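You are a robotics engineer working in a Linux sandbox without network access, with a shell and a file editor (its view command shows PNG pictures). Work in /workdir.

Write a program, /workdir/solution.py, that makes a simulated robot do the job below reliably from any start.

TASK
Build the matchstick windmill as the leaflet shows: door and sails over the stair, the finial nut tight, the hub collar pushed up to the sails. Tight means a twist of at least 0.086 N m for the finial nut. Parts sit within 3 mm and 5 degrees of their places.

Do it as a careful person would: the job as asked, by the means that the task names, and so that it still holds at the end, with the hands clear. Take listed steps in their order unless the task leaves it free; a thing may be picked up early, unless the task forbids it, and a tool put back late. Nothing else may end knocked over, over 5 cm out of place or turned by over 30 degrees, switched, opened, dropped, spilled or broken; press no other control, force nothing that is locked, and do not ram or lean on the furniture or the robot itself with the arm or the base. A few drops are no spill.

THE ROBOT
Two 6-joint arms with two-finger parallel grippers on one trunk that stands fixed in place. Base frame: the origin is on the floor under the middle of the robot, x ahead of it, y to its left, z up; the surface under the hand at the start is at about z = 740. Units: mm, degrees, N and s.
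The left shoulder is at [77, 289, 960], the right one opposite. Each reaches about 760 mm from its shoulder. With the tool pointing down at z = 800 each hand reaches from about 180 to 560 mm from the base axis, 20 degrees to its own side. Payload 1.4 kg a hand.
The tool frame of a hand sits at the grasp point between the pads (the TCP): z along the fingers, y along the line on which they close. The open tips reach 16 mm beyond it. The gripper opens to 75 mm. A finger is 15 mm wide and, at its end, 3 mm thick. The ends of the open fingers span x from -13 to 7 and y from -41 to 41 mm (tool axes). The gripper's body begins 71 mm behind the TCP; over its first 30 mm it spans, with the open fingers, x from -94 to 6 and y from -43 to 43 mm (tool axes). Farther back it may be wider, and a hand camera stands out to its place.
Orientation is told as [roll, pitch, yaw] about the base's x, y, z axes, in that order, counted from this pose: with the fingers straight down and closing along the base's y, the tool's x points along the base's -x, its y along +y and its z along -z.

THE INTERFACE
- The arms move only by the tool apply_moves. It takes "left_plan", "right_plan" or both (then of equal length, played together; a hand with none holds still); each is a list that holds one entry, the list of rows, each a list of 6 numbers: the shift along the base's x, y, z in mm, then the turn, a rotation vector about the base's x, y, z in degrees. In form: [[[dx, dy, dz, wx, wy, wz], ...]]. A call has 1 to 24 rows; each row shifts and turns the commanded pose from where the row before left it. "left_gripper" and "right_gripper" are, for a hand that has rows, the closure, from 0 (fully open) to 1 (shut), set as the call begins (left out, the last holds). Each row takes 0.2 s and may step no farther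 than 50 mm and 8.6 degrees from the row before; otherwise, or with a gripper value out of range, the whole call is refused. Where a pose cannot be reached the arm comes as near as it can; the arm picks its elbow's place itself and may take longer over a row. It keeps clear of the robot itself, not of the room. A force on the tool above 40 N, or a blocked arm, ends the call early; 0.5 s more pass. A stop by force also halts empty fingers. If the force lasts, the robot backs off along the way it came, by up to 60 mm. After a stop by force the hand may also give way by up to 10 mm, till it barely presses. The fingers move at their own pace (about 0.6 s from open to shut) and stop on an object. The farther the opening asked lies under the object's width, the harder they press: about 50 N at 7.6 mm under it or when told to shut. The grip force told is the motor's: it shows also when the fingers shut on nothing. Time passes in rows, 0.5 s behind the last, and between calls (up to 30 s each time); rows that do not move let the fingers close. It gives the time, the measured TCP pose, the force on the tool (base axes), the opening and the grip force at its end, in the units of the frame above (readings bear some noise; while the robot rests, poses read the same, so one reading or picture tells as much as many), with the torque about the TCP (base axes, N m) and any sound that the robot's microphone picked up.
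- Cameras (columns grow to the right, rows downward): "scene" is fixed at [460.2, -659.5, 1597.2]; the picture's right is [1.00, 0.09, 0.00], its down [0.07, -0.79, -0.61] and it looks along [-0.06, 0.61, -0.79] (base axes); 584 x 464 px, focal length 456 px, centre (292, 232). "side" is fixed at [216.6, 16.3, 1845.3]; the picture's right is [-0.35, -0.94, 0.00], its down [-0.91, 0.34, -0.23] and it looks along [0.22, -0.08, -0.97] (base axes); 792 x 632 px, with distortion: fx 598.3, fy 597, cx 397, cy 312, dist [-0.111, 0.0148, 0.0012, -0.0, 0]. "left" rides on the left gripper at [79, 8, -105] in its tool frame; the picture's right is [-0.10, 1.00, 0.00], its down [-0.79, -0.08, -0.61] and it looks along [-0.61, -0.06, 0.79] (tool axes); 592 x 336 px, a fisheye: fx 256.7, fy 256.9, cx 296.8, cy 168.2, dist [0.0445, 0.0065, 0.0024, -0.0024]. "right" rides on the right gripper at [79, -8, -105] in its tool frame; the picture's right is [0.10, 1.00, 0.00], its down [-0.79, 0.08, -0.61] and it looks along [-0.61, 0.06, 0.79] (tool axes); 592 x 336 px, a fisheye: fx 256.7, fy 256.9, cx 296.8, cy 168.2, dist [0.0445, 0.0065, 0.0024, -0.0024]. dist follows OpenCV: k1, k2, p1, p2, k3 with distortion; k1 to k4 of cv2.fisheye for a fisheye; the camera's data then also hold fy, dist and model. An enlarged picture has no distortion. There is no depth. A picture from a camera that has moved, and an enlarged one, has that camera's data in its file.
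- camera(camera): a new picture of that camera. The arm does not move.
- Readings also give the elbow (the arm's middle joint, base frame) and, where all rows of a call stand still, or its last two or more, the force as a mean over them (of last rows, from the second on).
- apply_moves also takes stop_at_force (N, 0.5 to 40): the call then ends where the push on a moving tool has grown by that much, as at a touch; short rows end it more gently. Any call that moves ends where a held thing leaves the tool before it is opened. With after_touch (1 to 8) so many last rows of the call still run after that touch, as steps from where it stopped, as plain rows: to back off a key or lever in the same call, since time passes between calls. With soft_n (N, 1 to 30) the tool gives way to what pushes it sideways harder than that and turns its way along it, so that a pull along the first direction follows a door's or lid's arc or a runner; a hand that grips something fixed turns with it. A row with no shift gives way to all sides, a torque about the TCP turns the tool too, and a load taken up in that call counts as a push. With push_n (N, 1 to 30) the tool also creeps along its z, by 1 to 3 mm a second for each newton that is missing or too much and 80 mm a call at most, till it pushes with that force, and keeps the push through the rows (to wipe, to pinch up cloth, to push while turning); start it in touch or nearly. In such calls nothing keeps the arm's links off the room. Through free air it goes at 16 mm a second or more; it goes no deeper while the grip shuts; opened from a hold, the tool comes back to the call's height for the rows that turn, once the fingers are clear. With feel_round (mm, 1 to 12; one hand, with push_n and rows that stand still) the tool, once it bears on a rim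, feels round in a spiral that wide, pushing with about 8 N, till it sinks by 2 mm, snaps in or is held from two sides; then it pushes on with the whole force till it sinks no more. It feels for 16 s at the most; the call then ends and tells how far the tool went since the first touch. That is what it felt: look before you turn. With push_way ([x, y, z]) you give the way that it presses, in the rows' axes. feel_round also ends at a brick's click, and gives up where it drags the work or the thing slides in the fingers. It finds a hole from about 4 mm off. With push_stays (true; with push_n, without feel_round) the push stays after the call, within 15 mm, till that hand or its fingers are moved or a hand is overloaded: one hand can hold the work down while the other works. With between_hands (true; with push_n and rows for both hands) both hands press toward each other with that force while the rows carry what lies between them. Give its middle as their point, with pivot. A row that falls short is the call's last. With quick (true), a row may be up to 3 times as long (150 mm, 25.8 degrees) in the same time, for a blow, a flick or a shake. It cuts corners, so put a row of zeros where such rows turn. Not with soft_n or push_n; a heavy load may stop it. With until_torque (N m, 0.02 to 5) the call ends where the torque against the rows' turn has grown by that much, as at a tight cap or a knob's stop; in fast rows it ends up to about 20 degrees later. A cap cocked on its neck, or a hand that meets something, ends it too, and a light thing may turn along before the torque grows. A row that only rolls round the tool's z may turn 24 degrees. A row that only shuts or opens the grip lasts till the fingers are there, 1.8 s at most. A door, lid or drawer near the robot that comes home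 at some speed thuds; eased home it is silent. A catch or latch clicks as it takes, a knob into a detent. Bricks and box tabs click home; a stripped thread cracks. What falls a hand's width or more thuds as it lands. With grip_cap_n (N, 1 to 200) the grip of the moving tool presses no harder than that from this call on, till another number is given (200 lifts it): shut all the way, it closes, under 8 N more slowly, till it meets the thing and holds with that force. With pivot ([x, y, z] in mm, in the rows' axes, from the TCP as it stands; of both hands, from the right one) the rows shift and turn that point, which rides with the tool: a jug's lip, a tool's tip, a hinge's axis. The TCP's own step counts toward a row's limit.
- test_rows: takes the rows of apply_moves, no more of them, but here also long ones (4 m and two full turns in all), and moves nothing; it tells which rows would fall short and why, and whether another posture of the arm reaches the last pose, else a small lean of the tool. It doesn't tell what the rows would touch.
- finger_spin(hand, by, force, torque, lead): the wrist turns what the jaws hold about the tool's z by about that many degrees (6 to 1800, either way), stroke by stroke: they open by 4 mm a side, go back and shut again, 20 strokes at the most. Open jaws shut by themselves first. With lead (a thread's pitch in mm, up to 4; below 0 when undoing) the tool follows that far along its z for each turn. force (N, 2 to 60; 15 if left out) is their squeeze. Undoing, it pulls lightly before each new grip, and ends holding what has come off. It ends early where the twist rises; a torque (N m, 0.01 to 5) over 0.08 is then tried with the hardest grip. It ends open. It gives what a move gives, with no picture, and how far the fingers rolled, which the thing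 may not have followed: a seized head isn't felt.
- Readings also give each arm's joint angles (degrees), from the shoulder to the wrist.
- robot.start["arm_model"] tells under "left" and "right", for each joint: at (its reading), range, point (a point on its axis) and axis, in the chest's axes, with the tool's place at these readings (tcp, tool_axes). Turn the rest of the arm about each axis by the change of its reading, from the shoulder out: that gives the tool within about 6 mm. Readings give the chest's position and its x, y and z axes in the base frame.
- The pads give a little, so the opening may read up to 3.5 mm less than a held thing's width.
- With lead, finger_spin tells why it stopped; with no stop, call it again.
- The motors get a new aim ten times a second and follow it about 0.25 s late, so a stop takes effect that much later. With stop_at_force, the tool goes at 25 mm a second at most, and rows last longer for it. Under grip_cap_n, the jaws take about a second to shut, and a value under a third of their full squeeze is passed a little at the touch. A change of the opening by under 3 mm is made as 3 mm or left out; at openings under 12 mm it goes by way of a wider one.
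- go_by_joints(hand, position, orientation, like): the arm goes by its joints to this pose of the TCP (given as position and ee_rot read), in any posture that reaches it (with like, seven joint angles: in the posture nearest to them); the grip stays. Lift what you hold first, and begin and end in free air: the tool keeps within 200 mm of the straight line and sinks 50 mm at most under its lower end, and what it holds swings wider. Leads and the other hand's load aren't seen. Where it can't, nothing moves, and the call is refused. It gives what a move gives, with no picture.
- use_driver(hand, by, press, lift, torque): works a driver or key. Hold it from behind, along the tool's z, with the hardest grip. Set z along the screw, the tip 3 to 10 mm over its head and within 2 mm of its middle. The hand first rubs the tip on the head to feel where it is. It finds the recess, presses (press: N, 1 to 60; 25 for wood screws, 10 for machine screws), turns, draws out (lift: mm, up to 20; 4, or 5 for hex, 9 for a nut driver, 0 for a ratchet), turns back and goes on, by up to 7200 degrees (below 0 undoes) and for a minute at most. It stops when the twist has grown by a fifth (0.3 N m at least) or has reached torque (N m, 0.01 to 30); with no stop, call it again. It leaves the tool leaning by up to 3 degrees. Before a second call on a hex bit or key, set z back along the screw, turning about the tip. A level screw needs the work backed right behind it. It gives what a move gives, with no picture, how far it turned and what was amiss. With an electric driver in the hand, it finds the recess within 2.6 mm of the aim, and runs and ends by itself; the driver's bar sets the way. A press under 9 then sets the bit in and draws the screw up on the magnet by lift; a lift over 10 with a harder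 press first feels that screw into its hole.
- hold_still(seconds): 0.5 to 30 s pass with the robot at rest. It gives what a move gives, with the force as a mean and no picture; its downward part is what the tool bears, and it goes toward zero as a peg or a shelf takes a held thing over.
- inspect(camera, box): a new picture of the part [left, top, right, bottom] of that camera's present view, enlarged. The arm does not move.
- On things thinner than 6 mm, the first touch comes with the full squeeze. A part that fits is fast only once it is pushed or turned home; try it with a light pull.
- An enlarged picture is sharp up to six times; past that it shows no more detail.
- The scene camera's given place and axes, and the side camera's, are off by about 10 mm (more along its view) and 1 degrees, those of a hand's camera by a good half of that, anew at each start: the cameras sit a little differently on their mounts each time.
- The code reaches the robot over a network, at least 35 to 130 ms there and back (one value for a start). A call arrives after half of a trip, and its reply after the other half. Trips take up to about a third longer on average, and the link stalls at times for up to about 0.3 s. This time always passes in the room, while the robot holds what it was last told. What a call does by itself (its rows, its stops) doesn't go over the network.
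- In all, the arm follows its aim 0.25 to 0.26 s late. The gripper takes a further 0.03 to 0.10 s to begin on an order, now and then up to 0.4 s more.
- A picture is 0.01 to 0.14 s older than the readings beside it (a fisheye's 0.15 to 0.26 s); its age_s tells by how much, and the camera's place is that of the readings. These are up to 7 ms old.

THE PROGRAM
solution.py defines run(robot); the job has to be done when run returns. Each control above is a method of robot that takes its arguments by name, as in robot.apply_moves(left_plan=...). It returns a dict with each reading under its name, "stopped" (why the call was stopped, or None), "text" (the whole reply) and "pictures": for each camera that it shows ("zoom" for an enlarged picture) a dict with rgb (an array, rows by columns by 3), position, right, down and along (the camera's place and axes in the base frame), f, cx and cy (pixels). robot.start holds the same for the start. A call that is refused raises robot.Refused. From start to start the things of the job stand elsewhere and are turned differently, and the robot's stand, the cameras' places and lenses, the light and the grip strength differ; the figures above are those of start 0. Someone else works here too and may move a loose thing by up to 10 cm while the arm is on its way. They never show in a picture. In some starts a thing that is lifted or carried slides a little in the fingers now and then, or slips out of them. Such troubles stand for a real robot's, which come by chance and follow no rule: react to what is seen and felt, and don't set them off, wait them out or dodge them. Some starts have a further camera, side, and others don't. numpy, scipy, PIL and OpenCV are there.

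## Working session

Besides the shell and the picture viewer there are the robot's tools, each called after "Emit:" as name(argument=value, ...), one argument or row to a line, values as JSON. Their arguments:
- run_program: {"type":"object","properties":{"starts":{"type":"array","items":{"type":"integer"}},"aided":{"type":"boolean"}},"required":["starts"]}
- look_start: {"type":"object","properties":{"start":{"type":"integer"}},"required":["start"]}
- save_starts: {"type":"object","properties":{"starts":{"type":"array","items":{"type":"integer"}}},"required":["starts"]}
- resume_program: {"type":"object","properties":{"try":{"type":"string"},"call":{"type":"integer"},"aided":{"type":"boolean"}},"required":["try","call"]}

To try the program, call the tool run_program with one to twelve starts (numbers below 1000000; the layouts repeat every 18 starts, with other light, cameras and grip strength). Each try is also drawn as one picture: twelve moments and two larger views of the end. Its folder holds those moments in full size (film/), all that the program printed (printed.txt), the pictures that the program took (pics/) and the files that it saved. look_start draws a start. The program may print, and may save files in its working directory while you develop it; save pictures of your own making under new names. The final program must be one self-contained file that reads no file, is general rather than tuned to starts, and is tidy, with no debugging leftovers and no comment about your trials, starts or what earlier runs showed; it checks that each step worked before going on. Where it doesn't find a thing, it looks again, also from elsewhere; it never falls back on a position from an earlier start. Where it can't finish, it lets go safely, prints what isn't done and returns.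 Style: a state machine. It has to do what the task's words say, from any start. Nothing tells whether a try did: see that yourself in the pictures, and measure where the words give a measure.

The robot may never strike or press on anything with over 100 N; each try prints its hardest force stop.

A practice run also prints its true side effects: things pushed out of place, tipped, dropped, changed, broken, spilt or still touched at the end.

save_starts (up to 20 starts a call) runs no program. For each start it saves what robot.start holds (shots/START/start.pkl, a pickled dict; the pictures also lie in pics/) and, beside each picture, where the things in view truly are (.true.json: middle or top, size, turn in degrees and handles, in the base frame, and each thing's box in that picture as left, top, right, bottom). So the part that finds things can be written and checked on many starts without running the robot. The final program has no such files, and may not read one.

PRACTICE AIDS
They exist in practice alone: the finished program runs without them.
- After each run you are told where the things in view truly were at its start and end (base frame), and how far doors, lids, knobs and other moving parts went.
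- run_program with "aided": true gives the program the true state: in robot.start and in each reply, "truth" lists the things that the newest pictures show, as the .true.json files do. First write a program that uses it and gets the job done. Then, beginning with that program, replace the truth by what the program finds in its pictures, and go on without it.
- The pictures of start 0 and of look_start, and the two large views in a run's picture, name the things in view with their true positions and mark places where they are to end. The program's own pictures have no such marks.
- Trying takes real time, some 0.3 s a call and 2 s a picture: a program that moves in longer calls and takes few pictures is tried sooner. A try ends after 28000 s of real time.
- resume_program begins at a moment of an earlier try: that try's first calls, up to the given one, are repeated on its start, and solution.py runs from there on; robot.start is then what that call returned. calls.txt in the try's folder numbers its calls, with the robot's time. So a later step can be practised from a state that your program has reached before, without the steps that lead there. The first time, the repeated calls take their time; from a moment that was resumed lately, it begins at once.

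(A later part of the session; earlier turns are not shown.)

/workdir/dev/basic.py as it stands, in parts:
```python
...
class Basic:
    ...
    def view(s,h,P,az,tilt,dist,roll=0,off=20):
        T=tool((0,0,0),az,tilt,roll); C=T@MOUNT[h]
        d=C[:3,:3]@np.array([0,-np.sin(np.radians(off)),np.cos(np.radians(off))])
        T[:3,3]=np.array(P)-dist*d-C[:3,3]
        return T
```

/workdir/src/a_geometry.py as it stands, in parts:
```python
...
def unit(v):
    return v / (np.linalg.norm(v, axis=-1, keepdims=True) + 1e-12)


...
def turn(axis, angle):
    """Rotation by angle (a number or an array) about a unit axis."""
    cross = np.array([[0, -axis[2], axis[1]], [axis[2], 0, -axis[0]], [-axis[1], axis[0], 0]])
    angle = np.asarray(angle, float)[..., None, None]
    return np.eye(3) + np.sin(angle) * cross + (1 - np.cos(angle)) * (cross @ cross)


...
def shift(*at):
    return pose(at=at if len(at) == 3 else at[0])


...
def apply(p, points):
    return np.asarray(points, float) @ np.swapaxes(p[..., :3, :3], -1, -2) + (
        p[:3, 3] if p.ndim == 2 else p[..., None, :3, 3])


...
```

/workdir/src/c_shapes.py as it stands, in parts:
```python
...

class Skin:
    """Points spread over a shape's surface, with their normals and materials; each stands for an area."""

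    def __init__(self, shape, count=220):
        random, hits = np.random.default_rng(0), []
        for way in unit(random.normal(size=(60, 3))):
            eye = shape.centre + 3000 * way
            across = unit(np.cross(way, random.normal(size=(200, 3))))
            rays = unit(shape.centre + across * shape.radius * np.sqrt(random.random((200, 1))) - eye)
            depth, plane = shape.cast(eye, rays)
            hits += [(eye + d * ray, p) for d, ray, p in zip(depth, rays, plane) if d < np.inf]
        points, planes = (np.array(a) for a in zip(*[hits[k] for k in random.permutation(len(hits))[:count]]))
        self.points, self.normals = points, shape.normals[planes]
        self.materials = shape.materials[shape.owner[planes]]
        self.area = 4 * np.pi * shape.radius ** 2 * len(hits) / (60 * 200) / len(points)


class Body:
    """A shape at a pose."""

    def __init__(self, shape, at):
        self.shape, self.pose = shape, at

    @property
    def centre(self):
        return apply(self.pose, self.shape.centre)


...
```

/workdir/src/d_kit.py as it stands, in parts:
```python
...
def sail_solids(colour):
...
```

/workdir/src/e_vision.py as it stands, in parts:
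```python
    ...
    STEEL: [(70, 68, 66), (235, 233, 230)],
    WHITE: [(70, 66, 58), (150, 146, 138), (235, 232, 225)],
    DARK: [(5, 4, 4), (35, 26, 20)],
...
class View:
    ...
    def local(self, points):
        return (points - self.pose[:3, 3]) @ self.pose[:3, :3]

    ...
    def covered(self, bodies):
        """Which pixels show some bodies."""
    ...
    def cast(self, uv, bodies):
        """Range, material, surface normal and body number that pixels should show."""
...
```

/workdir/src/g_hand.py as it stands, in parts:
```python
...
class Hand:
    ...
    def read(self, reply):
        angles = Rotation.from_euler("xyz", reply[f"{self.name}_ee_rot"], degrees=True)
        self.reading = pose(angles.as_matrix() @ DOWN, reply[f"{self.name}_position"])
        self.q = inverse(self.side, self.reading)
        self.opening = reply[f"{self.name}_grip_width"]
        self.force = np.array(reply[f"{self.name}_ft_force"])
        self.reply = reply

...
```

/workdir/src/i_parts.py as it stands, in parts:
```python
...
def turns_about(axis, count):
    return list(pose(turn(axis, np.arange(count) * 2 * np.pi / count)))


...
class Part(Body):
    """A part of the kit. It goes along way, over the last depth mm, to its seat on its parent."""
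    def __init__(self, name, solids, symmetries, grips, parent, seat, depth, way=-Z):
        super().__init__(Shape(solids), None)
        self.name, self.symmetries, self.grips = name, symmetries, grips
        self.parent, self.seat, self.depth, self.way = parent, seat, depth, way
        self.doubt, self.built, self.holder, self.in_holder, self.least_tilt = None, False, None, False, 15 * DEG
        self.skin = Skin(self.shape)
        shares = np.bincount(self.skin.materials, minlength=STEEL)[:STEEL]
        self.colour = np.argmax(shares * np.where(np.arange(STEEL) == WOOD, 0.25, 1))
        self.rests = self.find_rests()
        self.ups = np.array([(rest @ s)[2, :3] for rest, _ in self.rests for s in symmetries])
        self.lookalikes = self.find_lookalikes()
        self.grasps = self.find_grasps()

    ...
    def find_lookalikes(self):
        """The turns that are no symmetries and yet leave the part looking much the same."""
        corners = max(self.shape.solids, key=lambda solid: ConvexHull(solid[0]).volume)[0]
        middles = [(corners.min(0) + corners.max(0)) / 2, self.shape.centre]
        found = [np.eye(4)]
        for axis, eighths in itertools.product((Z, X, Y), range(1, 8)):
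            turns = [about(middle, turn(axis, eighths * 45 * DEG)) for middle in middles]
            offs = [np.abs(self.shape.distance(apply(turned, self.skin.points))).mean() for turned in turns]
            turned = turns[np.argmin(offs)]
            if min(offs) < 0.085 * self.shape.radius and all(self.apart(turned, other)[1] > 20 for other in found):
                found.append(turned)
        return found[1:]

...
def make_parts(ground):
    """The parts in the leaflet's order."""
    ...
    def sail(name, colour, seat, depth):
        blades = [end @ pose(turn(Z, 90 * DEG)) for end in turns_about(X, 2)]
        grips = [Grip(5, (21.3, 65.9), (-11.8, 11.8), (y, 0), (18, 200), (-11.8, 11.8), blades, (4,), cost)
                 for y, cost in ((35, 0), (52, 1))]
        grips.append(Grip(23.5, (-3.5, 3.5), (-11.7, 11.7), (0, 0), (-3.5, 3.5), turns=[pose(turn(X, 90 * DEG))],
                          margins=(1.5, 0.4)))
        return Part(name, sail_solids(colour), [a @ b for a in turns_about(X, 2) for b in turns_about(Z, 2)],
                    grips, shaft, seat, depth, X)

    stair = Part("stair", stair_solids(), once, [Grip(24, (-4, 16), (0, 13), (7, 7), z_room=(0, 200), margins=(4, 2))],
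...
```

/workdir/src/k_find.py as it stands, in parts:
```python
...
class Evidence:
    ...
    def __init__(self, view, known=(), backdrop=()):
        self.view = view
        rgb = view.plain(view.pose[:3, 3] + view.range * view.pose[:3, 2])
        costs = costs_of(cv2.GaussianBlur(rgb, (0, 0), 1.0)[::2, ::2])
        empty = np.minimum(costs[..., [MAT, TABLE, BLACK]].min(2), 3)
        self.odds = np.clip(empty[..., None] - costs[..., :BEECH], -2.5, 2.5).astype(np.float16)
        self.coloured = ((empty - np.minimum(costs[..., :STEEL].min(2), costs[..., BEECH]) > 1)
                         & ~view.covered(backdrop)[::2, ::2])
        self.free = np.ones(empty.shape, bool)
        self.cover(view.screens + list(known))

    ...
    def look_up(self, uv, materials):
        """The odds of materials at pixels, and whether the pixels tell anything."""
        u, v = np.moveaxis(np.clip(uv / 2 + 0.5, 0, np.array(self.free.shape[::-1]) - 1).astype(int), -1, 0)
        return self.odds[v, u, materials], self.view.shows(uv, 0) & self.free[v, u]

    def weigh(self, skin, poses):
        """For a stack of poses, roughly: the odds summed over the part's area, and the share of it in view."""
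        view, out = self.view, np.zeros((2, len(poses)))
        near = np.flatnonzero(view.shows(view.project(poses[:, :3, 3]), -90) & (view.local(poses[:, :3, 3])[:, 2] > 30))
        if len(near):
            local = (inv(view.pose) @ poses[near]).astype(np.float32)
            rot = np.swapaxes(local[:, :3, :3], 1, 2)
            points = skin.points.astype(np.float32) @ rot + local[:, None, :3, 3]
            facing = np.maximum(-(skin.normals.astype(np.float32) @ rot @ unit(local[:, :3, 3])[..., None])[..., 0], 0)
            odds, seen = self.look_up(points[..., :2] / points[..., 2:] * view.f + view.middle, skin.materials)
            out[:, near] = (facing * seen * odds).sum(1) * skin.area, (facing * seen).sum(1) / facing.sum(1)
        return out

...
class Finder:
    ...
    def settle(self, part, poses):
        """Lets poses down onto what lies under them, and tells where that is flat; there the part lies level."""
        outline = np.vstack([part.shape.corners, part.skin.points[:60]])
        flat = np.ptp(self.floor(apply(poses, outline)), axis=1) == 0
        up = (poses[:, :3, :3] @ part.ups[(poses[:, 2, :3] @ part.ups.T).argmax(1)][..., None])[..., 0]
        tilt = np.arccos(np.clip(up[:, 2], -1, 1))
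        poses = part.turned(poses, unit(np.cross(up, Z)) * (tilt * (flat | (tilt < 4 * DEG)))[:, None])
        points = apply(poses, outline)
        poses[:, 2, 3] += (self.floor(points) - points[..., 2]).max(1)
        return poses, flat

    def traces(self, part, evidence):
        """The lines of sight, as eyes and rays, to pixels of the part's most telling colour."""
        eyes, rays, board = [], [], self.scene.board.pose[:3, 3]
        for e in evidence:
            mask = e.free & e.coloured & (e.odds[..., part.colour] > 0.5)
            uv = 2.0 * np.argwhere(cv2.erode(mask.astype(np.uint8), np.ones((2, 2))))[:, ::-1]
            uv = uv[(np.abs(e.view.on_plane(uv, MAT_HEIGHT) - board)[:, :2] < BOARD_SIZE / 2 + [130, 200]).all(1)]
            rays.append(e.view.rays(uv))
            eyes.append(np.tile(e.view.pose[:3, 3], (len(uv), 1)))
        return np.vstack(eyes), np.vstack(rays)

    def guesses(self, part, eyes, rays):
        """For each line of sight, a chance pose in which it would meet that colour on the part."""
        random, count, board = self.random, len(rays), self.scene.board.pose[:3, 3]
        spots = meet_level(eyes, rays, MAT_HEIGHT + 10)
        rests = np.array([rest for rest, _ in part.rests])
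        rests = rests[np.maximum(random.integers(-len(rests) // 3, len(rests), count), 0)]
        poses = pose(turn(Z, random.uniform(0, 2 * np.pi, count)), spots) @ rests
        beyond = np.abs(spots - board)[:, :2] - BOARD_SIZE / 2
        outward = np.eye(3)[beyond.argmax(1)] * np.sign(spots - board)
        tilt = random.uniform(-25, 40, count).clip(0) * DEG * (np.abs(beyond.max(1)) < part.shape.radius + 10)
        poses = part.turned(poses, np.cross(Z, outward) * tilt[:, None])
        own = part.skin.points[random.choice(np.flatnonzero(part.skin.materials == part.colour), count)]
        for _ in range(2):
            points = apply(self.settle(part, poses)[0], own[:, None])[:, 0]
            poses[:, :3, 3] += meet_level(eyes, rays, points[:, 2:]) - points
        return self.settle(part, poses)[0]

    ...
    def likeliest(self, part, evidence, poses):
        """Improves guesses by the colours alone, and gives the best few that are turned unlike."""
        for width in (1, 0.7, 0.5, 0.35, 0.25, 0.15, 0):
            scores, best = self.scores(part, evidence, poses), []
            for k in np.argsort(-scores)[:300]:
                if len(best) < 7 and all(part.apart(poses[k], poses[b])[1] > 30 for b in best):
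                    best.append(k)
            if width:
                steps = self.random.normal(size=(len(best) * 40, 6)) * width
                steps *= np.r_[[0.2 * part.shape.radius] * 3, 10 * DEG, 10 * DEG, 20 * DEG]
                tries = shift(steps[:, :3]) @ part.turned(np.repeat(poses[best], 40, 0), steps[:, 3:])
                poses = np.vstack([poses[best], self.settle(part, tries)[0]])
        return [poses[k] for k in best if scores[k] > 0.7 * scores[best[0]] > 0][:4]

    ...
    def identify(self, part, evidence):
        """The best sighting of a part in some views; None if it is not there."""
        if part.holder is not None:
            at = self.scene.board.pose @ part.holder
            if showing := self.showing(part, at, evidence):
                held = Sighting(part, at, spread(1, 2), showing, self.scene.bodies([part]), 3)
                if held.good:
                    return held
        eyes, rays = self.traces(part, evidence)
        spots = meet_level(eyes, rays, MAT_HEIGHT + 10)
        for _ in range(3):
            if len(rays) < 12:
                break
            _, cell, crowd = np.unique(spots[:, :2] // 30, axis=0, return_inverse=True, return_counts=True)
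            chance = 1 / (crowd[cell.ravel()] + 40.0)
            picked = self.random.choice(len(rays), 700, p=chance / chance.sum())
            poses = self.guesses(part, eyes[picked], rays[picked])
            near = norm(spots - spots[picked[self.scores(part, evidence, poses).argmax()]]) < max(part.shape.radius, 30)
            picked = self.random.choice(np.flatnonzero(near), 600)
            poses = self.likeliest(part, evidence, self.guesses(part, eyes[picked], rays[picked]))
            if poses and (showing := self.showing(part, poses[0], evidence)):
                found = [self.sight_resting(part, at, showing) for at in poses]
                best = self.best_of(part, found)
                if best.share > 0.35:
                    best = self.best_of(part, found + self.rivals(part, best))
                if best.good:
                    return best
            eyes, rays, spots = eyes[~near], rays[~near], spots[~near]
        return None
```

```bash
cd /workdir && cat dev/exp.py solution.py dev/tf.py dev/tf.sh dev/tf1.py dev/truth.py
```

```text
import sys,os,pickle,time,re; sys.path[:0]=['/workdir/src','/workdir/dev']
from k_find import *
import truth as TR
np.set_printoptions(precision=2, suppress=True, linewidth=170)
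def fmt(g): return '[%.1f %.1f %.1f | %.1f %.1f %.1f]'%(*g[:3],*(g[3:]/DEG))
def heading(hand,p): d=p-shoulder(hand.side); return np.arctan2(d[1],d[0])
KNOWN=re.compile(r'^(t:|left_|right_|chest |(left|right) joints allow)')
class Rec:
    def __init__(s,robot,n=0): s.robot=robot; s.n=n; s.start=robot.start; s.Refused=robot.Refused; s.quiet=False
    def __getattr__(s,name):
        f=getattr(s.robot,name)
        def call(**k):
            r=f(**k); s.n+=1; s.last=r
            x=[l for l in r['text'].split('\n') if l.strip() and not KNOWN.match(l)]
            if name not in('inspect','camera') and (x or r['stopped']) and not s.quiet: print('  <%d %s> %s'%(s.n,name,' '.join(x)[:200]))
            return r
        return call
def attach(S,robot):
    S.robot=robot
    for h in S.hands: h.robot=robot
def save(S,name):
    r=S.robot; attach(S,None); run=os.path.basename(os.getcwd())
    pickle.dump((S,r.n),open(f'/workdir/tmp/ck/{run}_{name}.pkl','wb')); attach(S,r); print('CK',run,name,r.n)
def load(robot,name):
    S,n=pickle.load(open(f'/workdir/tmp/ck/{name}.pkl','rb')); attach(S,Rec(robot,n)); return S
def start_no(): return int(re.search(r'start(\d+)',os.getcwd()).group(1))
def seed(S,i):
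    T=TR.things(i); B=TR.board_of(T); Q=TR.poses(T,B,S.parts); off=S.board.pose@inv(shift(*B,752))
    for p in S.parts: p.pose=off@Q[p.name] if p.name in Q else None
    S.off=off
def overlay(view,bodies,others,name,size=700):
    im=np.clip(view.rgb,0,255).astype(np.uint8).copy(); e=Edges(view,bodies,list(others)+view.screens)
    for u in view.project(e.points): cv2.circle(im,tuple((u*8).round().astype(int)),6,(0,255,255),-1,cv2.LINE_AA,3)
    cv2.imwrite(name+'.png',im[:,:,::-1])
def setup(robot,hands=(0,1)):
    S=Scene(Rec(robot)); first=True
    for hand in [S.hands[k] for k in hands]:
        P=S.ground.pose[:3,3]+12*Z
        S.travel(hand,S.aimed(hand,P,360,tool_axes(heading(hand,P),15*DEG),18))
        f=S.measure_mount(hand); print(hand.name,'mount',fmt(gap(np.eye(4),f.pose)),round(f.share,2),f.count)
        v=hand.picture(P,330 if first else 170); g=S.ground_in(v)
        if first: S.set_board(shift(g[0]-15,g[1],752)); v=hand.picture(g,130); g=S.ground_in(v); first=False
        P=S.ground.pose[:3,3]+12*Z
        hand.model.x[:2]+=(P-g)[:2]; v.pose=shift(P-g)@v.pose; v.screens[0].pose=hand.tool
        print(S.place_camera(hand,v,14),round(v.fit.share,2),v.fit.count)
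        for dh,lean,roll,d in ((0,20,0,330),(0,40,0,330),(30,35,0,330),(-30,35,0,330),(0,30,50,330),(0,30,-50,330)):
            T=S.aimed(hand,P,d,tool_axes(heading(hand,P)+dh*DEG,lean*DEG,roll*DEG))
            if slack(hand.model.joints(T))<3 or S.room(hand,T[None],enough=60)[0]<59 or T[2,3]<900: print('skip'); continue
            S.travel(hand,T); t0=hand.tool; v=S.picture(hand,P,120); S.place_camera(hand,v,6)
        print(' ',fmt(gap(t0,hand.tool)),round(v.fit.share,2),v.fit.count,'miss',fmt(gap(T,t0)))
        S.park(hand)
    S.parts=make_parts(S.ground)
    return S
def see(S,h,p,name,doubt,reach):
    v=S.look(h,p.centre,p.shape.radius+22); oth=S.standing([p])
    f=fit_shape(p.shape,p.pose,doubt,[v],oth,reach); print(name,fmt(gap(p.pose,f.pose)),round(f.share,2),f.count,'cam',round(v.fit.share,2),v.fit.count); p.pose=f.pose
    overlay(v,[p],oth,name)
def inhand(S,h,name,reach=3,doubt=spread(2,3)):
    p=h.load.part; at=h.tool@h.load.pose; v=S.look(h,apply(at,p.shape.centre),p.shape.radius+25); T=v.pose@inv(v.mount); at=T@h.load.pose
    f=fit_shape(p.shape,at,doubt,[v],S.standing(),reach); new=inv(T)@f.pose
    print(name,'slip',fmt(gap(at,f.pose)),round(f.share,2),f.count,'cam',round(v.fit.share,2),v.fit.count,'open',h.opening); h.load.pose=new
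    overlay(v,[Body(p.shape,f.pose)],S.standing(),name); return f.pose
def pick(S,p,cap=25,m=None):
    m=m or Planner(S,p).plan(); h=m.hand; g=m.grasp; T=m.target@g.tool
    print('==',p.name,h.name,g.width,m.pick_opening,m.final,'lean',round(np.arccos(-T[2,2])/DEG),h.model.joints(p.pose@g.tool)/DEG,h.model.joints(T)/DEG)
    S.park(S.other(h)); skew=inv(p.pose)@m.source; S.travel(h,m.source@g.tool@shift(0,0,-BACK_OFF)); h.grip(m.pick_opening)
    level=max(r[2,:3]@(s[:3,:3].T@p.pose[2,:3]) for r,_ in p.rests for s in p.symmetries)>.999
    d=spread([3,3,.3],[.3,.3,5]) if level else spread(3,5)
    see(S,h,p,p.name[:4]+'_pre',d,5); p.pose=p.pose@skew; h.glide(p.pose@g.tool); print('miss',fmt(gap(p.pose@g.tool,h.tool)))
    h.grip(0,grip_cap_n=cap); h.run([h.command]*3)
    h.load=Load(p,inv(h.tool)@p.pose); h.glide(shift(0,0,LIFT)@h.tool); inhand(S,h,p.name[:4]+'_lifted'); return m
def peck(S,h,goal,tries=5,mouth=(0,0,0),hover=4):
    p=h.load.part
    def off(): return gap(goal,h.tool@h.load.pose)
    for k in range(tries):
        h.glide(shift(-p.way*(p.depth+hover))@goal@inv(h.load.pose),3); inhand(S,h,p.name[:4]+'_hover',1.5,spread(.7,1))
        j,rate,rest=h.line_up(apply(h.load.pose,mouth),apply(goal,mouth)-p.way*(p.depth-.3),p.way)
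        c=rest.copy(); c[j]=h.q[j]+rate*(-off()[:3]@p.way-p.depth+4)+np.sign(rate)*FRICTION[j]*1.3; a=off()
        h.run(list(np.linspace(rest,c,5))+[c]); print(' peck',fmt(a),fmt(off()),h.force)
        if -off()[:3]@p.way<p.depth-2: return True
    return False
def press(h,F,point,n=3):
    c=h.q+jacobian(h.side,h.q,apply(h.reading,point)).T@np.r_[F,0,0,0]/STIFFNESS
    h.run(list(np.linspace(h.command,c,n+1)[1:])+[c,c])
def both(S,h,name,reach=2.5,doubt=spread(1,2),quiet=False):
    p=h.load.part; par=p.parent; at=h.tool@h.load.pose; P=(apply(at,p.shape.centre)+p.goal()[:3,3])/2; R=max(p.shape.radius+25,55)
    V=[S.look(k,P,R) for k in (h,S.other(h))]; at=V[0].pose@inv(V[0].mount)@h.load.pose; oth=S.standing([par])
    for v in V[1:]: v.screens[1]=h.gripper()
    f,g=fit_together([Body(p.shape,at),par],[doubt,spread([1,1,.4],[1,1,2]) if par is not S.ground else spread([.5,.5,.1],[.1,.1,.5])],V,oth,reach)
    if not quiet: print(name,'slip',fmt(gap(at,f.pose)),round(f.share,2),'parent',fmt(gap(par.pose,g.pose)),round(g.share,2),'cam',['%.2f %d'%(v.fit.share,v.fit.count) for v in V])
    h.load.pose=inv(h.tool)@f.pose; par.pose=g.pose
    for k,v in enumerate(V): overlay(v,[Body(p.shape,f.pose),par],oth,name+str(k))
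def peck(S,h,sym,tries=6,mouth=(0,0,0),hover=4):
    p=h.load.part
    def off(): return gap(p.goal()@sym,h.tool@h.load.pose)
    for k in range(tries):
        h.glide(shift(-p.way*(p.depth+hover))@p.goal()@sym@inv(h.load.pose),3); both(S,h,p.name[:4]+'_hover'); goal=p.goal()@sym; n=S.robot.n
        j,rate,rest=h.line_up(apply(h.load.pose,mouth),apply(goal,mouth)-p.way*(p.depth-.3),p.way)
        c=rest.copy(); c[j]=h.q[j]+rate*(-off()[:3]@p.way-p.depth+4)+np.sign(rate)*FRICTION[j]*1.3; a=off()
        h.run(list(np.linspace(rest,c,5))+[c]); print(' peck J%d n%d'%(j+1,S.robot.n-n-1),fmt(a),fmt(off()),h.force)
        if -off()[:3]@p.way<p.depth-2: return True
    return False
def release(S,h,m,goal):
    p=h.load.part; h.grip(m.leave_opening); p.pose=goal; h.load=None; h.glide(h.tool@shift(0,0,-BACK_OFF))
    V=[S.look(k,p.centre,p.shape.radius+30) for k in S.hands]; par=p.parent
    f,g=fit_together([p,par],[spread(2,3),spread(.7,1)],V,S.standing([p,par]),3); p.pose,par.pose=f.pose,g.pose
    print('final',fmt(gap(goal,p.pose)),'rel',fmt(gap(p.goal()@inv(m.target)@m.target,p.pose))[:22],round(f.share,2),round(g.share,2))
    for k,v in enumerate(V): overlay(v,[p,par],S.standing([p,par]),p.name[:4]+'_left%d'%k)
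def load(robot,name):
    S,n=pickle.load(open(f'/workdir/tmp/ck/{name}.pkl','rb')); attach(S,Rec(robot,n))
    old=S.parts; S.parts=make_parts(S.ground)
    for a,b in zip(old,S.parts):
        b.pose,b.doubt,b.built=a.pose,a.doubt,a.built
        for h in S.hands:
            if h.load and h.load.part is a: h.load.part=b
    return S
def nearest_sym(p,at):
    return max(p.symmetries,key=lambda s:np.trace((p.goal()@s)[:3,:3].T@at[:3,:3]))
def release(S,h,opening,goal):
    p=h.load.part; sym=nearest_sym(p,goal); h.grip(opening); p.pose=goal@inv(sym); h.load=None; h.glide(h.tool@shift(0,0,-BACK_OFF)); check(S,p)
def check(S,p,name=None,reach=3):
    V=[S.look(k,p.centre,p.shape.radius+30) for k in S.hands]; par=p.parent; sym=nearest_sym(p,p.pose); a=par.pose
    f,g=fit_together([p,par],[spread(2,3),spread(.7,1)],V,S.standing([p,par]),reach); p.pose,par.pose=f.pose,g.pose
    print('final rel',fmt(gap(p.goal()@sym,p.pose)),'parent moved',fmt(gap(a,par.pose)),round(f.share,2),round(g.share,2))
    for k,v in enumerate(V): overlay(v,[p,par],S.standing([p,par]),(name or p.name[:4])+'_left%d'%k)
def put(S,h,opening,sym=None):
    p=h.load.part; sym=nearest_sym(p,h.tool@h.load.pose)
    if not peck(S,h,sym): raise Trouble('peck')
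    h.glide(shift(2*p.way)@p.goal()@sym@inv(h.load.pose),3); print('down',fmt(gap(p.goal()@sym,h.tool@h.load.pose)),h.force)
    release(S,h,opening,p.goal()@sym)
def fetch(S,p):
    m=pick(S,p); h=m.hand
    S.travel(h,shift(-p.way*(p.depth+HOVER))@m.target@inv(h.load.pose)); S.watch(S.other(h),p.goal()[:3,3]+15*Z); return m

def unsym(S):
    for p in S.parts:
        if p.pose is not None and norm(gap(p.goal(),p.pose)[:3])<4: p.pose=p.pose@inv(nearest_sym(p,p.pose))
def guarded(f):
    def run(robot):
        try: f(robot)
        except Exception:
            import traceback,gc; print(''.join(traceback.format_exc().splitlines(True)[-7:]))
            for S in [o for o in gc.get_objects() if isinstance(o,Scene)][:1]: save(S,'crash')
    return run
def hpeck(S,h,mouth,tries=5,hover=3,into=4):
    p=h.load.part; sym=nearest_sym(p,h.tool@h.load.pose); par=p.parent; nm=p.name[:4]
    def off(): g=gap(p.goal()@sym@shift(apply(inv(sym),mouth)),h.tool@h.load.pose@shift(apply(inv(sym),mouth))); return g
    for k in range(tries):
        h.glide(shift(-p.way*(p.depth+hover))@p.goal()@sym@inv(h.load.pose),3); both(S,h,nm+'_hover',quiet=True); n=S.robot.n; rest0=par.pose
        j,rate,rest=h.line_up(apply(h.load.pose@inv(sym),mouth),apply(p.goal(),mouth)-p.way*(p.depth-.3),p.way)
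        c=rest.copy(); c[j]=h.q[j]+rate*(-off()[:3]@p.way-p.depth+into)+np.sign(rate)*FRICTION[j]*1.3; a=off(); d=jacobian(h.side,h.q,h.tool[:3,3])[:3,j]*rate
        h.run(list(np.linspace(rest,c,5))+[c]); b=off(); lp=h.load.pose; both(S,h,nm+'_pecked',4,quiet=True)
        print(' peck J%d'%(j+1),d,'n%d'%(S.robot.n-n-3),fmt(a),fmt(b),'seen',fmt(off()),'parent',fmt(gap(rest0,par.pose)),'slip',fmt(gap(h.tool@lp,h.tool@h.load.pose)))
        if -off()[:3]@p.way<p.depth-1.8: par.pose=rest0; return True
        par.pose=rest0
    return False
def hpush(S,h,left,step=3):
    p=h.load.part; sym=nearest_sym(p,h.tool@h.load.pose); par=p.parent; rest0=par.pose; goal=p.goal()@sym
    h.glide(shift(-p.way*left)@goal@inv(h.load.pose),step); b=gap(goal,h.tool@h.load.pose); lp=h.load.pose; both(S,h,p.name[:4]+'_in',5,quiet=True)
    print(' push',left,fmt(b),'seen',fmt(gap(p.goal()@sym,h.tool@h.load.pose)),'parent',fmt(gap(rest0,par.pose)),'slip',fmt(gap(h.tool@lp,h.tool@h.load.pose)),h.force); par.pose=rest0
def nut_upright(h,p,up,yaw=0):
    at=h.tool@h.load.pose; return pose(turn(Z,yaw*DEG)@aligning(at[:3,2],p.parent.pose[:3,2])@at[:3,:3],p.goal()[:3,3]+up*Z)
def nut_state(S,h,tag):
    p=h.load.part; head=p.parent
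    a=h.tool@h.load.pose; rest0=head.pose; both(S,h,'nut'+tag,4,quiet=True); b=h.tool@h.load.pose; g=p.goal()
    print(tag,a[:3,3]-(rest0@p.seat)[:3,3],'seen',b[:3,3]-g[:3,3],'tilt',b[:2,2]/DEG,'head',fmt(gap(rest0,head.pose)),h.force); head.pose=rest0
def nut_tool(c,heading,lean):
    R=tool_axes(heading,lean); fwd=np.stack([np.cos(heading),np.sin(heading),0*heading],-1)
    return pose(R,c+2*fwd+(3+6*np.sin(lean))*Z-16*R[...,2])
def stroke_range(h,c,lean):
    H=np.radians(np.arange(-170,171,5.)); q=h.model.joints(nut_tool(c,H,lean+0*H[0]),rounds=0); ok=(slack(q)>8)&(q[:,2]>60*DEG)
    runs=[r for r in np.split(np.arange(len(H)),np.flatnonzero(np.diff(ok))+1) if ok[r[0]]]
    if not runs: return None
    r=max(runs,key=len); return H[r[0]],H[r[-1]]
import sys; sys.path.insert(0,'/workdir/dev')
from exp import *
@guarded
def run(robot):
    t0=time.time()
    S=Scene(Rec(robot)); V=[]
    for h in S.hands:
        S.calibrate(h); S.park(h)
    out=[]
    for h in S.hands:
        for k,(x,y) in enumerate(((110,85),(-110,85),(-110,255),(110,255),(110,425),(-110,425))):
            P=apply(S.board.pose,(x,y*h.side,0)); sight=turn(Z,h.bearing(P))@[.6,0,-.8]
            try: S.look_along(h,P,sight,(380,430))
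            except Trouble as e: print(x,y,e); continue
            v=S.look(h,P,150); out.append('%.2f'%(v.fit.share)); v.rgb=v.rgb.round().clip(0,255).astype(np.uint8); v.closed={}; v.lines=None; V.append(v)
        S.park(h)
    print([(h.mount_known,len(h.model.sightings)) for h in S.hands],' '.join(out),S.robot.n,'%.0fs'%(time.time()-t0)); r=S.robot; attach(S,None); pickle.dump((S,V),open(f'/workdir/tmp/survey_{start_no()}.pkl','wb')); attach(S,r)
from exp import *
from mont import *
def crop(v,p,at,col=(255,255,0)):
    im=np.clip(v.rgb,0,255).astype(np.uint8).copy()
    e=Edges(v,[Body(p.shape,at)],v.screens)
    for u in v.project(e.points): cv2.circle(im,tuple((u*8).round().astype(int)),5,col,-1,cv2.LINE_AA,3)
    c=v.project(apply(at,p.shape.centre)); r=int((p.shape.radius+25)*v.f/v.local(at[:3,3])[2])
    return cv2.getRectSubPix(im,(2*r,2*r),tuple(c))[::-1,::-1].copy()
parts=None; ims=[]; names=[]
for i in map(int,sys.argv[2:]):
    S,V=pickle.load(open(f'/workdir/tmp/survey_{i}.pkl','rb')); t=time.time()
    if parts is None: parts=make_parts(S.ground)
    S.parts=parts; seed(S,i); truth={p:p.pose for p in parts}; S.keep_out=[S.surroundings]
    for p in parts: p.pose=None
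    for v in V: v.rgb=v.rgb.astype(np.float32)
    F=Finder(S); E=[F.evidence(v) for v in V]; out=[]; lo=[]
    res={}; order=sorted(parts,key=lambda p:(p.holder is None,-p.skin.area*np.mean(p.skin.materials<STEEL)*(1.5 if p.colour!=WOOD else 1)))
    for rnd in range(2):
        for p in order:
            if p.pose is None and (s:=F.identify(p,E)):
                p.pose=s.pose; res[p]=s
                for e in E: e.cover([p])
    for p in order:
        s=res.get(p)
        if s is None: 
            out.append(p.name[:4]+':none'); k=np.argmax([e.weigh(p.skin,truth[p][None])[1,0] for e in E]); ims.append(crop(V[k],p,truth[p],(0,255,0))); names.append('%d %s true'%(i,p.name[:4])); continue
        d=p.apart(s.pose,truth[p]) if truth[p] is not None else (-1,-1)
        bad=not(d[0]<3 and d[1]<6)
        if bad or s.share<.55 or s.lead<1.5: out.append('%s%s %.0f/%.0f s%.2f c%.1f m%.1f'%('**'*bad,p.name[:4],*d,s.share,s.colour,s.lead))
        if bad: ims.append(crop(s.evidence[0].view,p,s.pose)); names.append('%d %s'%(i,p.name[:4]))
    print(i,'%.0fs'%(time.time()-t),'; '.join(out))
if ims: montage(ims,f'/workdir/tmp/{sys.argv[1]}.png',6,260,names)
export OMP_NUM_THREADS=1 OPENBLAS_NUM_THREADS=1; cd /workdir; rm -f tmp/f1.png tmp/f2.png
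python3 dev/tf.py f1 0 1 2 3 5 7 8 > tmp/o1.txt 2>&1 & python3 dev/tf.py f2 10 11 13 14 16 17 > tmp/o2.txt 2>&1; wait; cat tmp/o1.txt tmp/o2.txt
python3 -c "
import cv2,numpy as np
I=[i for i in (cv2.imread('tmp/f1.png'),cv2.imread('tmp/f2.png')) if i is not None]; w=max(i.shape[1] for i in I); cv2.imwrite('tmp/a.png',np.vstack([np.pad(i,((0,0),(0,w-i.shape[1]),(0,0))) for i in I]))"
from exp import *
i=int(sys.argv[1]); S,V=pickle.load(open(f'/workdir/tmp/survey_{i}.pkl','rb')); S.parts=make_parts(S.ground); seed(S,i)
for v in V: v.rgb=v.rgb.astype(np.float32)
for name in sys.argv[2:]:
    p=[p for p in S.parts if p.name.startswith(name)][0]; T=p.pose; F=Finder(S); E=[F.evidence(v,p) for v in V]
    print(p.name,'colour',p.colour,'traces',len(F.traces(p,E)[0]),'score true',F.scores(p,E,T[None]),[(r[2,:].round(2),round(t/DEG)) for r,t in p.rests][:3])
    sh=F.showing(p,T,E); s=F.sight_resting(p,T,sh); print(len(sh),s.share,s.colour,s.merit,p.apart(s.pose,T))
    for e in sh:
        uv=e.view.project(apply(s.pose,p.skin.points)); rgb=sample(e.view.plain(T[:3,3]),uv); rgb=rgb[np.argsort(rgb.sum(1))][[20,60,110,160,200]]; print(rgb.round().astype(int).tolist(),costs_of(rgb)[:,p.colour].round(1),costs_of(rgb).argmin(1))
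    o=F.sight_resting
    def spy(part,at,ev): s=o(part,at,ev); print('  try',np.round(p.apart(at,T)),F.scores(p,E,at[None]).round(),np.round(p.apart(s.pose,T)),'%.2f %.2f %.1f'%(s.share,s.colour,s.merit)); return s
    F.sight_resting=spy; F.rivals=lambda *a:[]; F.identify(p,E)
# poses of the parts from the practice truth (yaw + tilt only; tilted ones need a fit)
import json,glob,sys; sys.path[:0]=['/workdir/src','/workdir/dev']
from k_find import *
NAMES={'door stair':'stair','mill gallery':'gallery','mill head':'head','mill roof':'roof'}
def things(i):
    out={}
    for f in glob.glob(f'/workdir/shots/{i%18}/pics/*.true.json'):
        for t in json.load(open(f))['things']: out[t['name'],tuple(t['centre'])]=t
    return list(out.values())
def board_of(T):
    t=[t for t in T if t['name']=='hub collar']
    if t: return np.array(t[0]['centre'][:2])+[100,370]
    t=[t for t in T if t['name']=='wind shaft']; return np.round(np.array(t[0]['centre'][:2])+[73,140])
def poses(T,B,parts):
    P={p.name:p for p in parts}; out={}
    for t in T:
        n=NAMES.get(t['name'],t['name']); c=np.array(t['centre'])
        if n=='sail arm': n='blue sail' if c[2]>800 else 'red sail'
        if n not in P: continue
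        R=turn(Z,(t['yaw']+90)*DEG)
        if n in('wind shaft','hub collar'): R=np.eye(3)
        elif n=='blue sail': R=turn(X,90*DEG)
        elif n=='finial nut' and t['tilt']>45: R=turn(Z,t['yaw']*DEG)@turn(Y,90*DEG)
        elif t['tilt']>60: R=R@(turn(Y,90*DEG) if n=='red sail' else turn(X,90*DEG))
        elif t['tilt']>3:
            d=c[:2]-B; k=np.argmax(abs(d)-BOARD_SIZE/2); o=np.eye(3)[k]*np.sign(d[k]); R=turn(np.cross(Z,o),t['tilt']*DEG)@R
        out[n]=pose(R,c-R@P[n].shape.centre)
    return out
```

```bash
cd /workdir && export OMP_NUM_THREADS=1 OPENBLAS_NUM_THREADS=1 && time bash dev/tf.sh
```

```text
0 16s hub  0/4 s0.78 c1.2 m1.1; fini:none
1 10s fini:none
2 10s fini:none
3 12s medi:none; hub  0/1 s0.80 c0.6 m0.3; fini:none
5 13s blue:none; red :none; hub  0/1 s0.90 c1.3 m1.2; fini:none
7 10s door 0/0 s0.89 c2.3 m0.4; hub  0/1 s0.92 c0.9 m1.5; fini:none
8 9s tail 1/0 s0.54 c1.3 minf; **red  11/1 s0.47 c0.5 m195.5; **fini 3/12 s0.62 c1.9 m2.6
10 17s tail 1/1 s0.45 c1.5 minf; hub  0/2 s0.85 c1.0 m1.2; fini:none
11 17s head:none; **roof 3/22 s0.79 c2.2 m5.6; **red  11/0 s0.50 c0.3 m223.2; stai:none; fini:none
13 10s **door 0/90 s0.93 c2.2 m0.0; hub  0/0 s0.86 c0.7 m1.5; fini:none
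14 12s red  0/0 s0.52 c0.5 m21.2; fini:none
16 10s red :none; **fini 1/7 s0.68 c2.0 minf
17 13s red :none; fini:none
real	1m21.817s
user	2m39.644s
sys	0m0.534s
```

View /workdir/tmp/a.png

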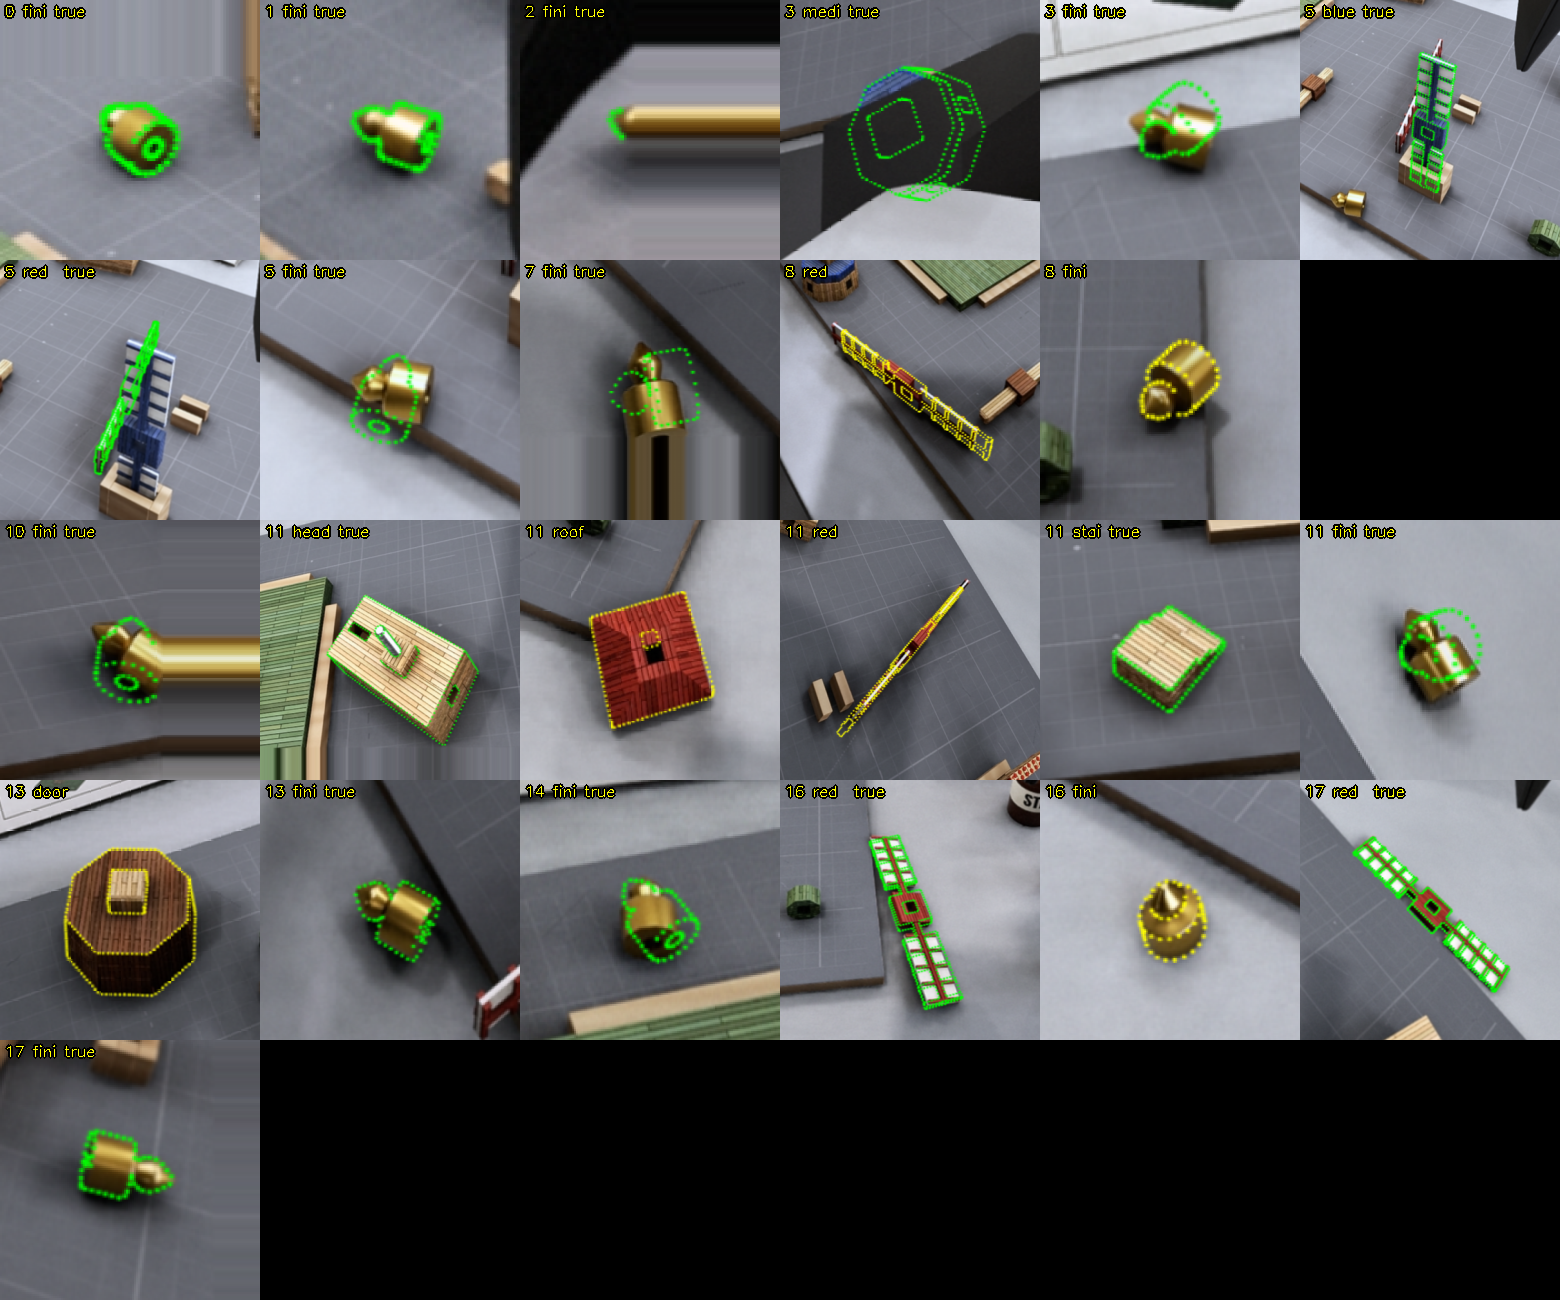

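```bash
cd /workdir && export OMP_NUM_THREADS=1 OPENBLAS_NUM_THREADS=1 && python3 dev/tf1.py 0 fini; python3 dev/tf1.py 11 head stair
```

```text
finial nut colour 5 traces 2741 score true [720.89] [(array([0., 0., 1., 0.]), 48), (array([1. , 0. , 0. , 8.9]), 9)]
3 0.7542857142857143 1.747970367101327 28.796097906494143 (np.float64(0.3960779104570644), np.float64(5.721614091759283))
[[45, 34, 10], [70, 52, 15], [146, 114, 57], [188, 160, 74], [179, 161, 116]] [0.3 0.  0.5 0.5 1.7] [5 5 5 5 5]
[[44, 33, 10], [75, 55, 17], [152, 118, 49], [193, 159, 71], [212, 186, 103]] [0.3 0.1 0.1 0.  0.6] [5 5 5 5 5]
[[30, 22, 8], [51, 43, 27], [107, 79, 30], [142, 107, 41], [174, 144, 61]] [1.2 1.5 0.2 0.2 0.6] [ 5 10  5  5  5]
  try [ 5. 90.] [887.] [ 6. 90.] 0.30 1.52 9.6
  try [  9. 162.] [656.] [ 11. 163.] 0.33 1.51 11.2
head colour 0 traces 13126 score true [6766.75] [(array([0., 0., 1., 0.]), 56), (array([ 0., -1.,  0., 20.]), 32), (array([ 0.,  1.,  0., 20.]), 32)]
3 0.9263392857142857 2.1772999923377148 282.69740327995765 (np.float64(0.5440007404846011), np.float64(0.3592243224881721))
[[88, 64, 40], [133, 97, 62], [216, 187, 140], [249, 217, 170], [251, 237, 205]] [0.5 0.1 0.1 0.6 0.4] [9 0 0 0 0]
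[[58, 43, 29], [95, 67, 40], [171, 144, 102], [198, 174, 137], [219, 197, 159]] [0.7 0.3 0.6 0.7 0.7] [10  9  9  9  0]
[[68, 54, 38], [113, 87, 58], [187, 159, 114], [212, 187, 144], [228, 204, 169]] [1.  0.4 0.5 0.3 0.4] [10  9  0  0  0]
  try [  1. 179.] [7039.] [  1. 180.] 0.72 1.94 221.9
  try [ 31. 155.] [6940.] [ 31. 154.] 0.12 1.45 18.7
  try [ 39. 129.] [6834.] [ 39. 129.] 0.10 1.23 -19.5
  try [1. 1.] [6812.] [1. 0.] 0.93 2.18 282.9
stair colour 0 traces 3133 score true [1967.51] [(array([0., 0., 1., 0.]), 65), (array([ 0., -1.,  0., 12.]), 25), (array([ 0.,  1.,  0., 12.]), 25)]
2 0.9033613445378151 2.2011190056212953 55.79932637786865 (np.float64(0.6034986203531139), np.float64(0.4375448047587872))
[[61, 43, 28], [164, 142, 106], [207, 179, 133], [221, 198, 154], [232, 214, 175]] [0.2 1.4 0.3 0.3 0.5] [0 9 0 0 0]
[[60, 41, 24], [121, 99, 70], [182, 154, 114], [202, 172, 133], [212, 188, 149]] [0.4 0.9 0.5 0.4 0.7] [0 9 9 9 9]
  try [1. 3.] [2054.] [1. 1.] 0.91 2.20 56.0
  try [ 3. 74.] [1909.] [ 2. 73.] 0.29 1.88 21.8
  try [ 2. 35.] [1772.] [ 3. 34.] 0.17 1.85 13.3
  try [  5. 107.] [1771.] [  5. 104.] 0.20 1.86 15.2
```

```bash
cd /workdir && export OMP_NUM_THREADS=1 OPENBLAS_NUM_THREADS=1 && python3 - <<'E'
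import re
def sub(f,a,b,c=1):
    s=open(f).read(); assert a in s,(f,a); open(f,'w').write(s.replace(a,b,c))
s=open('src/c_shapes.py').read()
i=s.index('class Skin:'); j=s.index('class Body:')
s=s[:i]+'''class Skin:
    """For each of many ways to look at a shape: points spread evenly over its outline, and their materials."""

    HEIGHTS = np.linspace(-0.99, 0.99, 150)
    WAYS = np.c_[np.sqrt(1 - HEIGHTS[:, None] ** 2) * turn(Z, np.arange(150) * 2.4)[:, :2, 0], HEIGHTS]

    def __init__(self, shape, count=120):
        lattice = np.c_[(np.arange(377) + 0.5) / 377, np.arange(377) * 0.618034 % 1]
        points, materials, areas = [], [], []
        for way in self.WAYS:
            offsets = shape.corners - shape.centre
            axes = np.linalg.svd(offsets - np.outer(offsets @ way, way), full_matrices=False)[2][:2]
            low, size = (offsets @ axes.T).min(0), np.ptp(offsets @ axes.T, axis=0)
            rays = unit(3000 * way + (low + lattice * size) @ axes)
            depth, plane = shape.cast(shape.centre - 3000 * way, rays)
            hits = np.flatnonzero(depth < np.inf)
            areas.append(size.prod() * len(hits) / len(lattice))
            hits = hits[np.arange(count) * len(hits) // count]
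            points.append(shape.centre - 3000 * way + depth[hits, None] * rays[hits])
            materials.append(shape.materials[shape.owner[plane[hits]]])
        self.points, self.materials, self.areas = np.float32(points), np.array(materials), np.array(areas)
        some = np.random.default_rng(0).integers((len(points), count), size=(220, 2)).T
        self.samples, self.sample_materials = self.points[tuple(some)], self.materials[tuple(some)]


'''+s[j:]
open('src/c_shapes.py','w').write(s)
sub('src/i_parts.py','np.bincount(self.skin.materials,','np.bincount(self.skin.sample_materials,')
sub('src/i_parts.py','self.skin.points','self.skin.samples')
sub('src/k_find.py','part.skin.points[:60]','part.skin.samples[:60]')
sub('src/k_find.py','part.skin.points[random.choice(np.flatnonzero(part.skin.materials == part.colour), count)]','random.choice(part.skin.samples[part.skin.sample_materials == part.colour], count)')
sub('src/k_find.py','''            rot = np.swapaxes(local[:, :3, :3], 1, 2)
            points = skin.points.astype(np.float32) @ rot + local[:, None, :3, 3]
            facing = np.maximum(-(skin.normals.astype(np.float32) @ rot @ unit(local[:, :3, 3])[..., None])[..., 0], 0)
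            odds, seen = self.look_up(points[..., :2] / points[..., 2:] * view.f + view.middle, skin.materials)
            out[:, near] = (facing * seen * odds).sum(1) * skin.area, (facing * seen).sum(1) / facing.sum(1)
''','''            ways = ((local[:, None, :3, 3] @ local[:, :3, :3])[:, 0] @ skin.WAYS.T).argmax(1)
            points = apply(local, skin.points[ways])
            odds, seen = self.look_up(points[..., :2] / points[..., 2:] * view.f + view.middle, skin.materials[ways])
            out[:, near] = (seen * odds).mean(1, dtype=float) * skin.areas[ways], seen.mean(1)
''')
sub('src/k_find.py','''        self.coloured = ((empty - np.minimum(costs[..., :STEEL].min(2), costs[..., BEECH]) > 1)
                         & ~view.covered(backdrop)[::2, ::2])
''','''        self.odds[..., STEEL:] = np.maximum(self.odds[..., STEEL:], -1) + 0.3
        least = costs[..., :STEEL].min(2, keepdims=True)
        self.colours = ((costs[..., :STEEL] < least + 0.5) & (least < empty[..., None] - 1)
                        & ~view.covered(backdrop)[::2, ::2, None])
''')
sub('src/k_find.py','mask = e.free & e.coloured & (e.odds[..., part.colour] > 0.5)','mask = e.free & e.colours[..., part.colour]')
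sub('src/k_find.py','''                steps = self.random.normal(size=(len(best) * 40, 6)) * width
''','''                steps = self.random.normal(size=(len(best) * 40, 6)) * width
                steps *= self.random.uniform(0.2, 1.2, (len(steps), 1))
''')
sub('src/k_find.py','for _ in range(3):\n            if len(rays) < 12','for _ in range(5):\n            if len(rays) < 12')
sub('src/e_vision.py','(235, 232, 225)]','(235, 232, 225), (255, 255, 252)]')
sub('src/i_parts.py','''        return Part(name, sail_solids(colour), [a @ b for a in turns_about(X, 2) for b in turns_about(Z, 2)],
                    grips, shaft, seat, depth, X)
''','''        part = Part(name, sail_solids(colour), [a @ b for a in turns_about(X, 2) for b in turns_about(Z, 2)],
                    grips, shaft, seat, depth, X)
        part.lookalikes += [shift(0, -10.6, 0), shift(0, 10.6, 0)]
        return part
''')
sub('dev/tf.py','-p.skin.area*np.mean(p.skin.materials<STEEL)','-p.skin.areas.mean()*np.mean(p.skin.materials<STEEL)')
sub('dev/tf1.py','p.skin.points','p.skin.samples')
E
python3 - <<'E'
import sys,time; sys.path[:0]=['/workdir/src']
from k_find import *
t=time.time(); P=make_parts(Body(None,np.eye(4))); print(time.time()-t)
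for p in P: print(p.name,p.colour,len(p.lookalikes),len(p.grasps),round(p.skin.areas.mean()),len(p.rests))
E
time bash dev/tf.sh
```

```text
4.713907480239868
stair 0 7 109 659 6
door tier 1 10 408 2859 18
wide tier 2 3 408 2513 6
gallery 1 2 360 3513 4
medium tier 4 4 396 2124 6
narrow tier 3 5 396 1828 5
head 0 7 102 3093 7
roof 2 1 144 1528 3
finial nut 5 0 816 345 2
tail vane 0 1 144 785 5
wind shaft 1 2 272 711 2
red sail 2 5 224 1738 2
blue sail 4 5 224 1738 2
hub collar 3 1 544 420 3
0 14s **fini 0/7 s0.85 c1.8 m19.7
1 9s **fini 0/7 s0.84 c1.5 m24.4
2 9s **fini 9/94 s0.93 c2.2 m0.4
3 9s medi:none; **hub  0/45 s0.80 c0.6 m0.3; **fini 0/64 s0.87 c1.6 m23.6
5 8s **fini 1/89 s0.69 c1.4 m2.8
7 9s door 0/0 s0.88 c2.3 m0.7; **fini 1/91 s0.84 c1.9 m12.5
8 8s tail 1/0 s0.54 c1.3 minf; **fini 0/7 s0.66 c1.9 m4.2
10 16s tail 1/1 s0.47 c1.4 minf; **fini 1/70 s0.66 c1.8 m14.3
11 8s **roof 6/31 s0.80 c2.2 m0.1; hub  0/2 s0.88 c0.8 m0.5; **fini 1/88 s0.82 c1.6 m17.9
13 8s door 0/0 s0.92 c2.2 m1.0; hub  0/0 s0.88 c0.8 m1.3
14 9s red  0/0 s0.52 c0.8 m130.9; **fini 1/30 s0.89 c1.7 m24.6
16 10s **red  1/21 s0.68 c0.9 m50.4; hub  0/2 s0.93 c1.3 m1.4
17 9s hub  0/4 s0.81 c0.9 m1.0
real	1m6.912s
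user	2m6.505s
sys	0m0.467s
```

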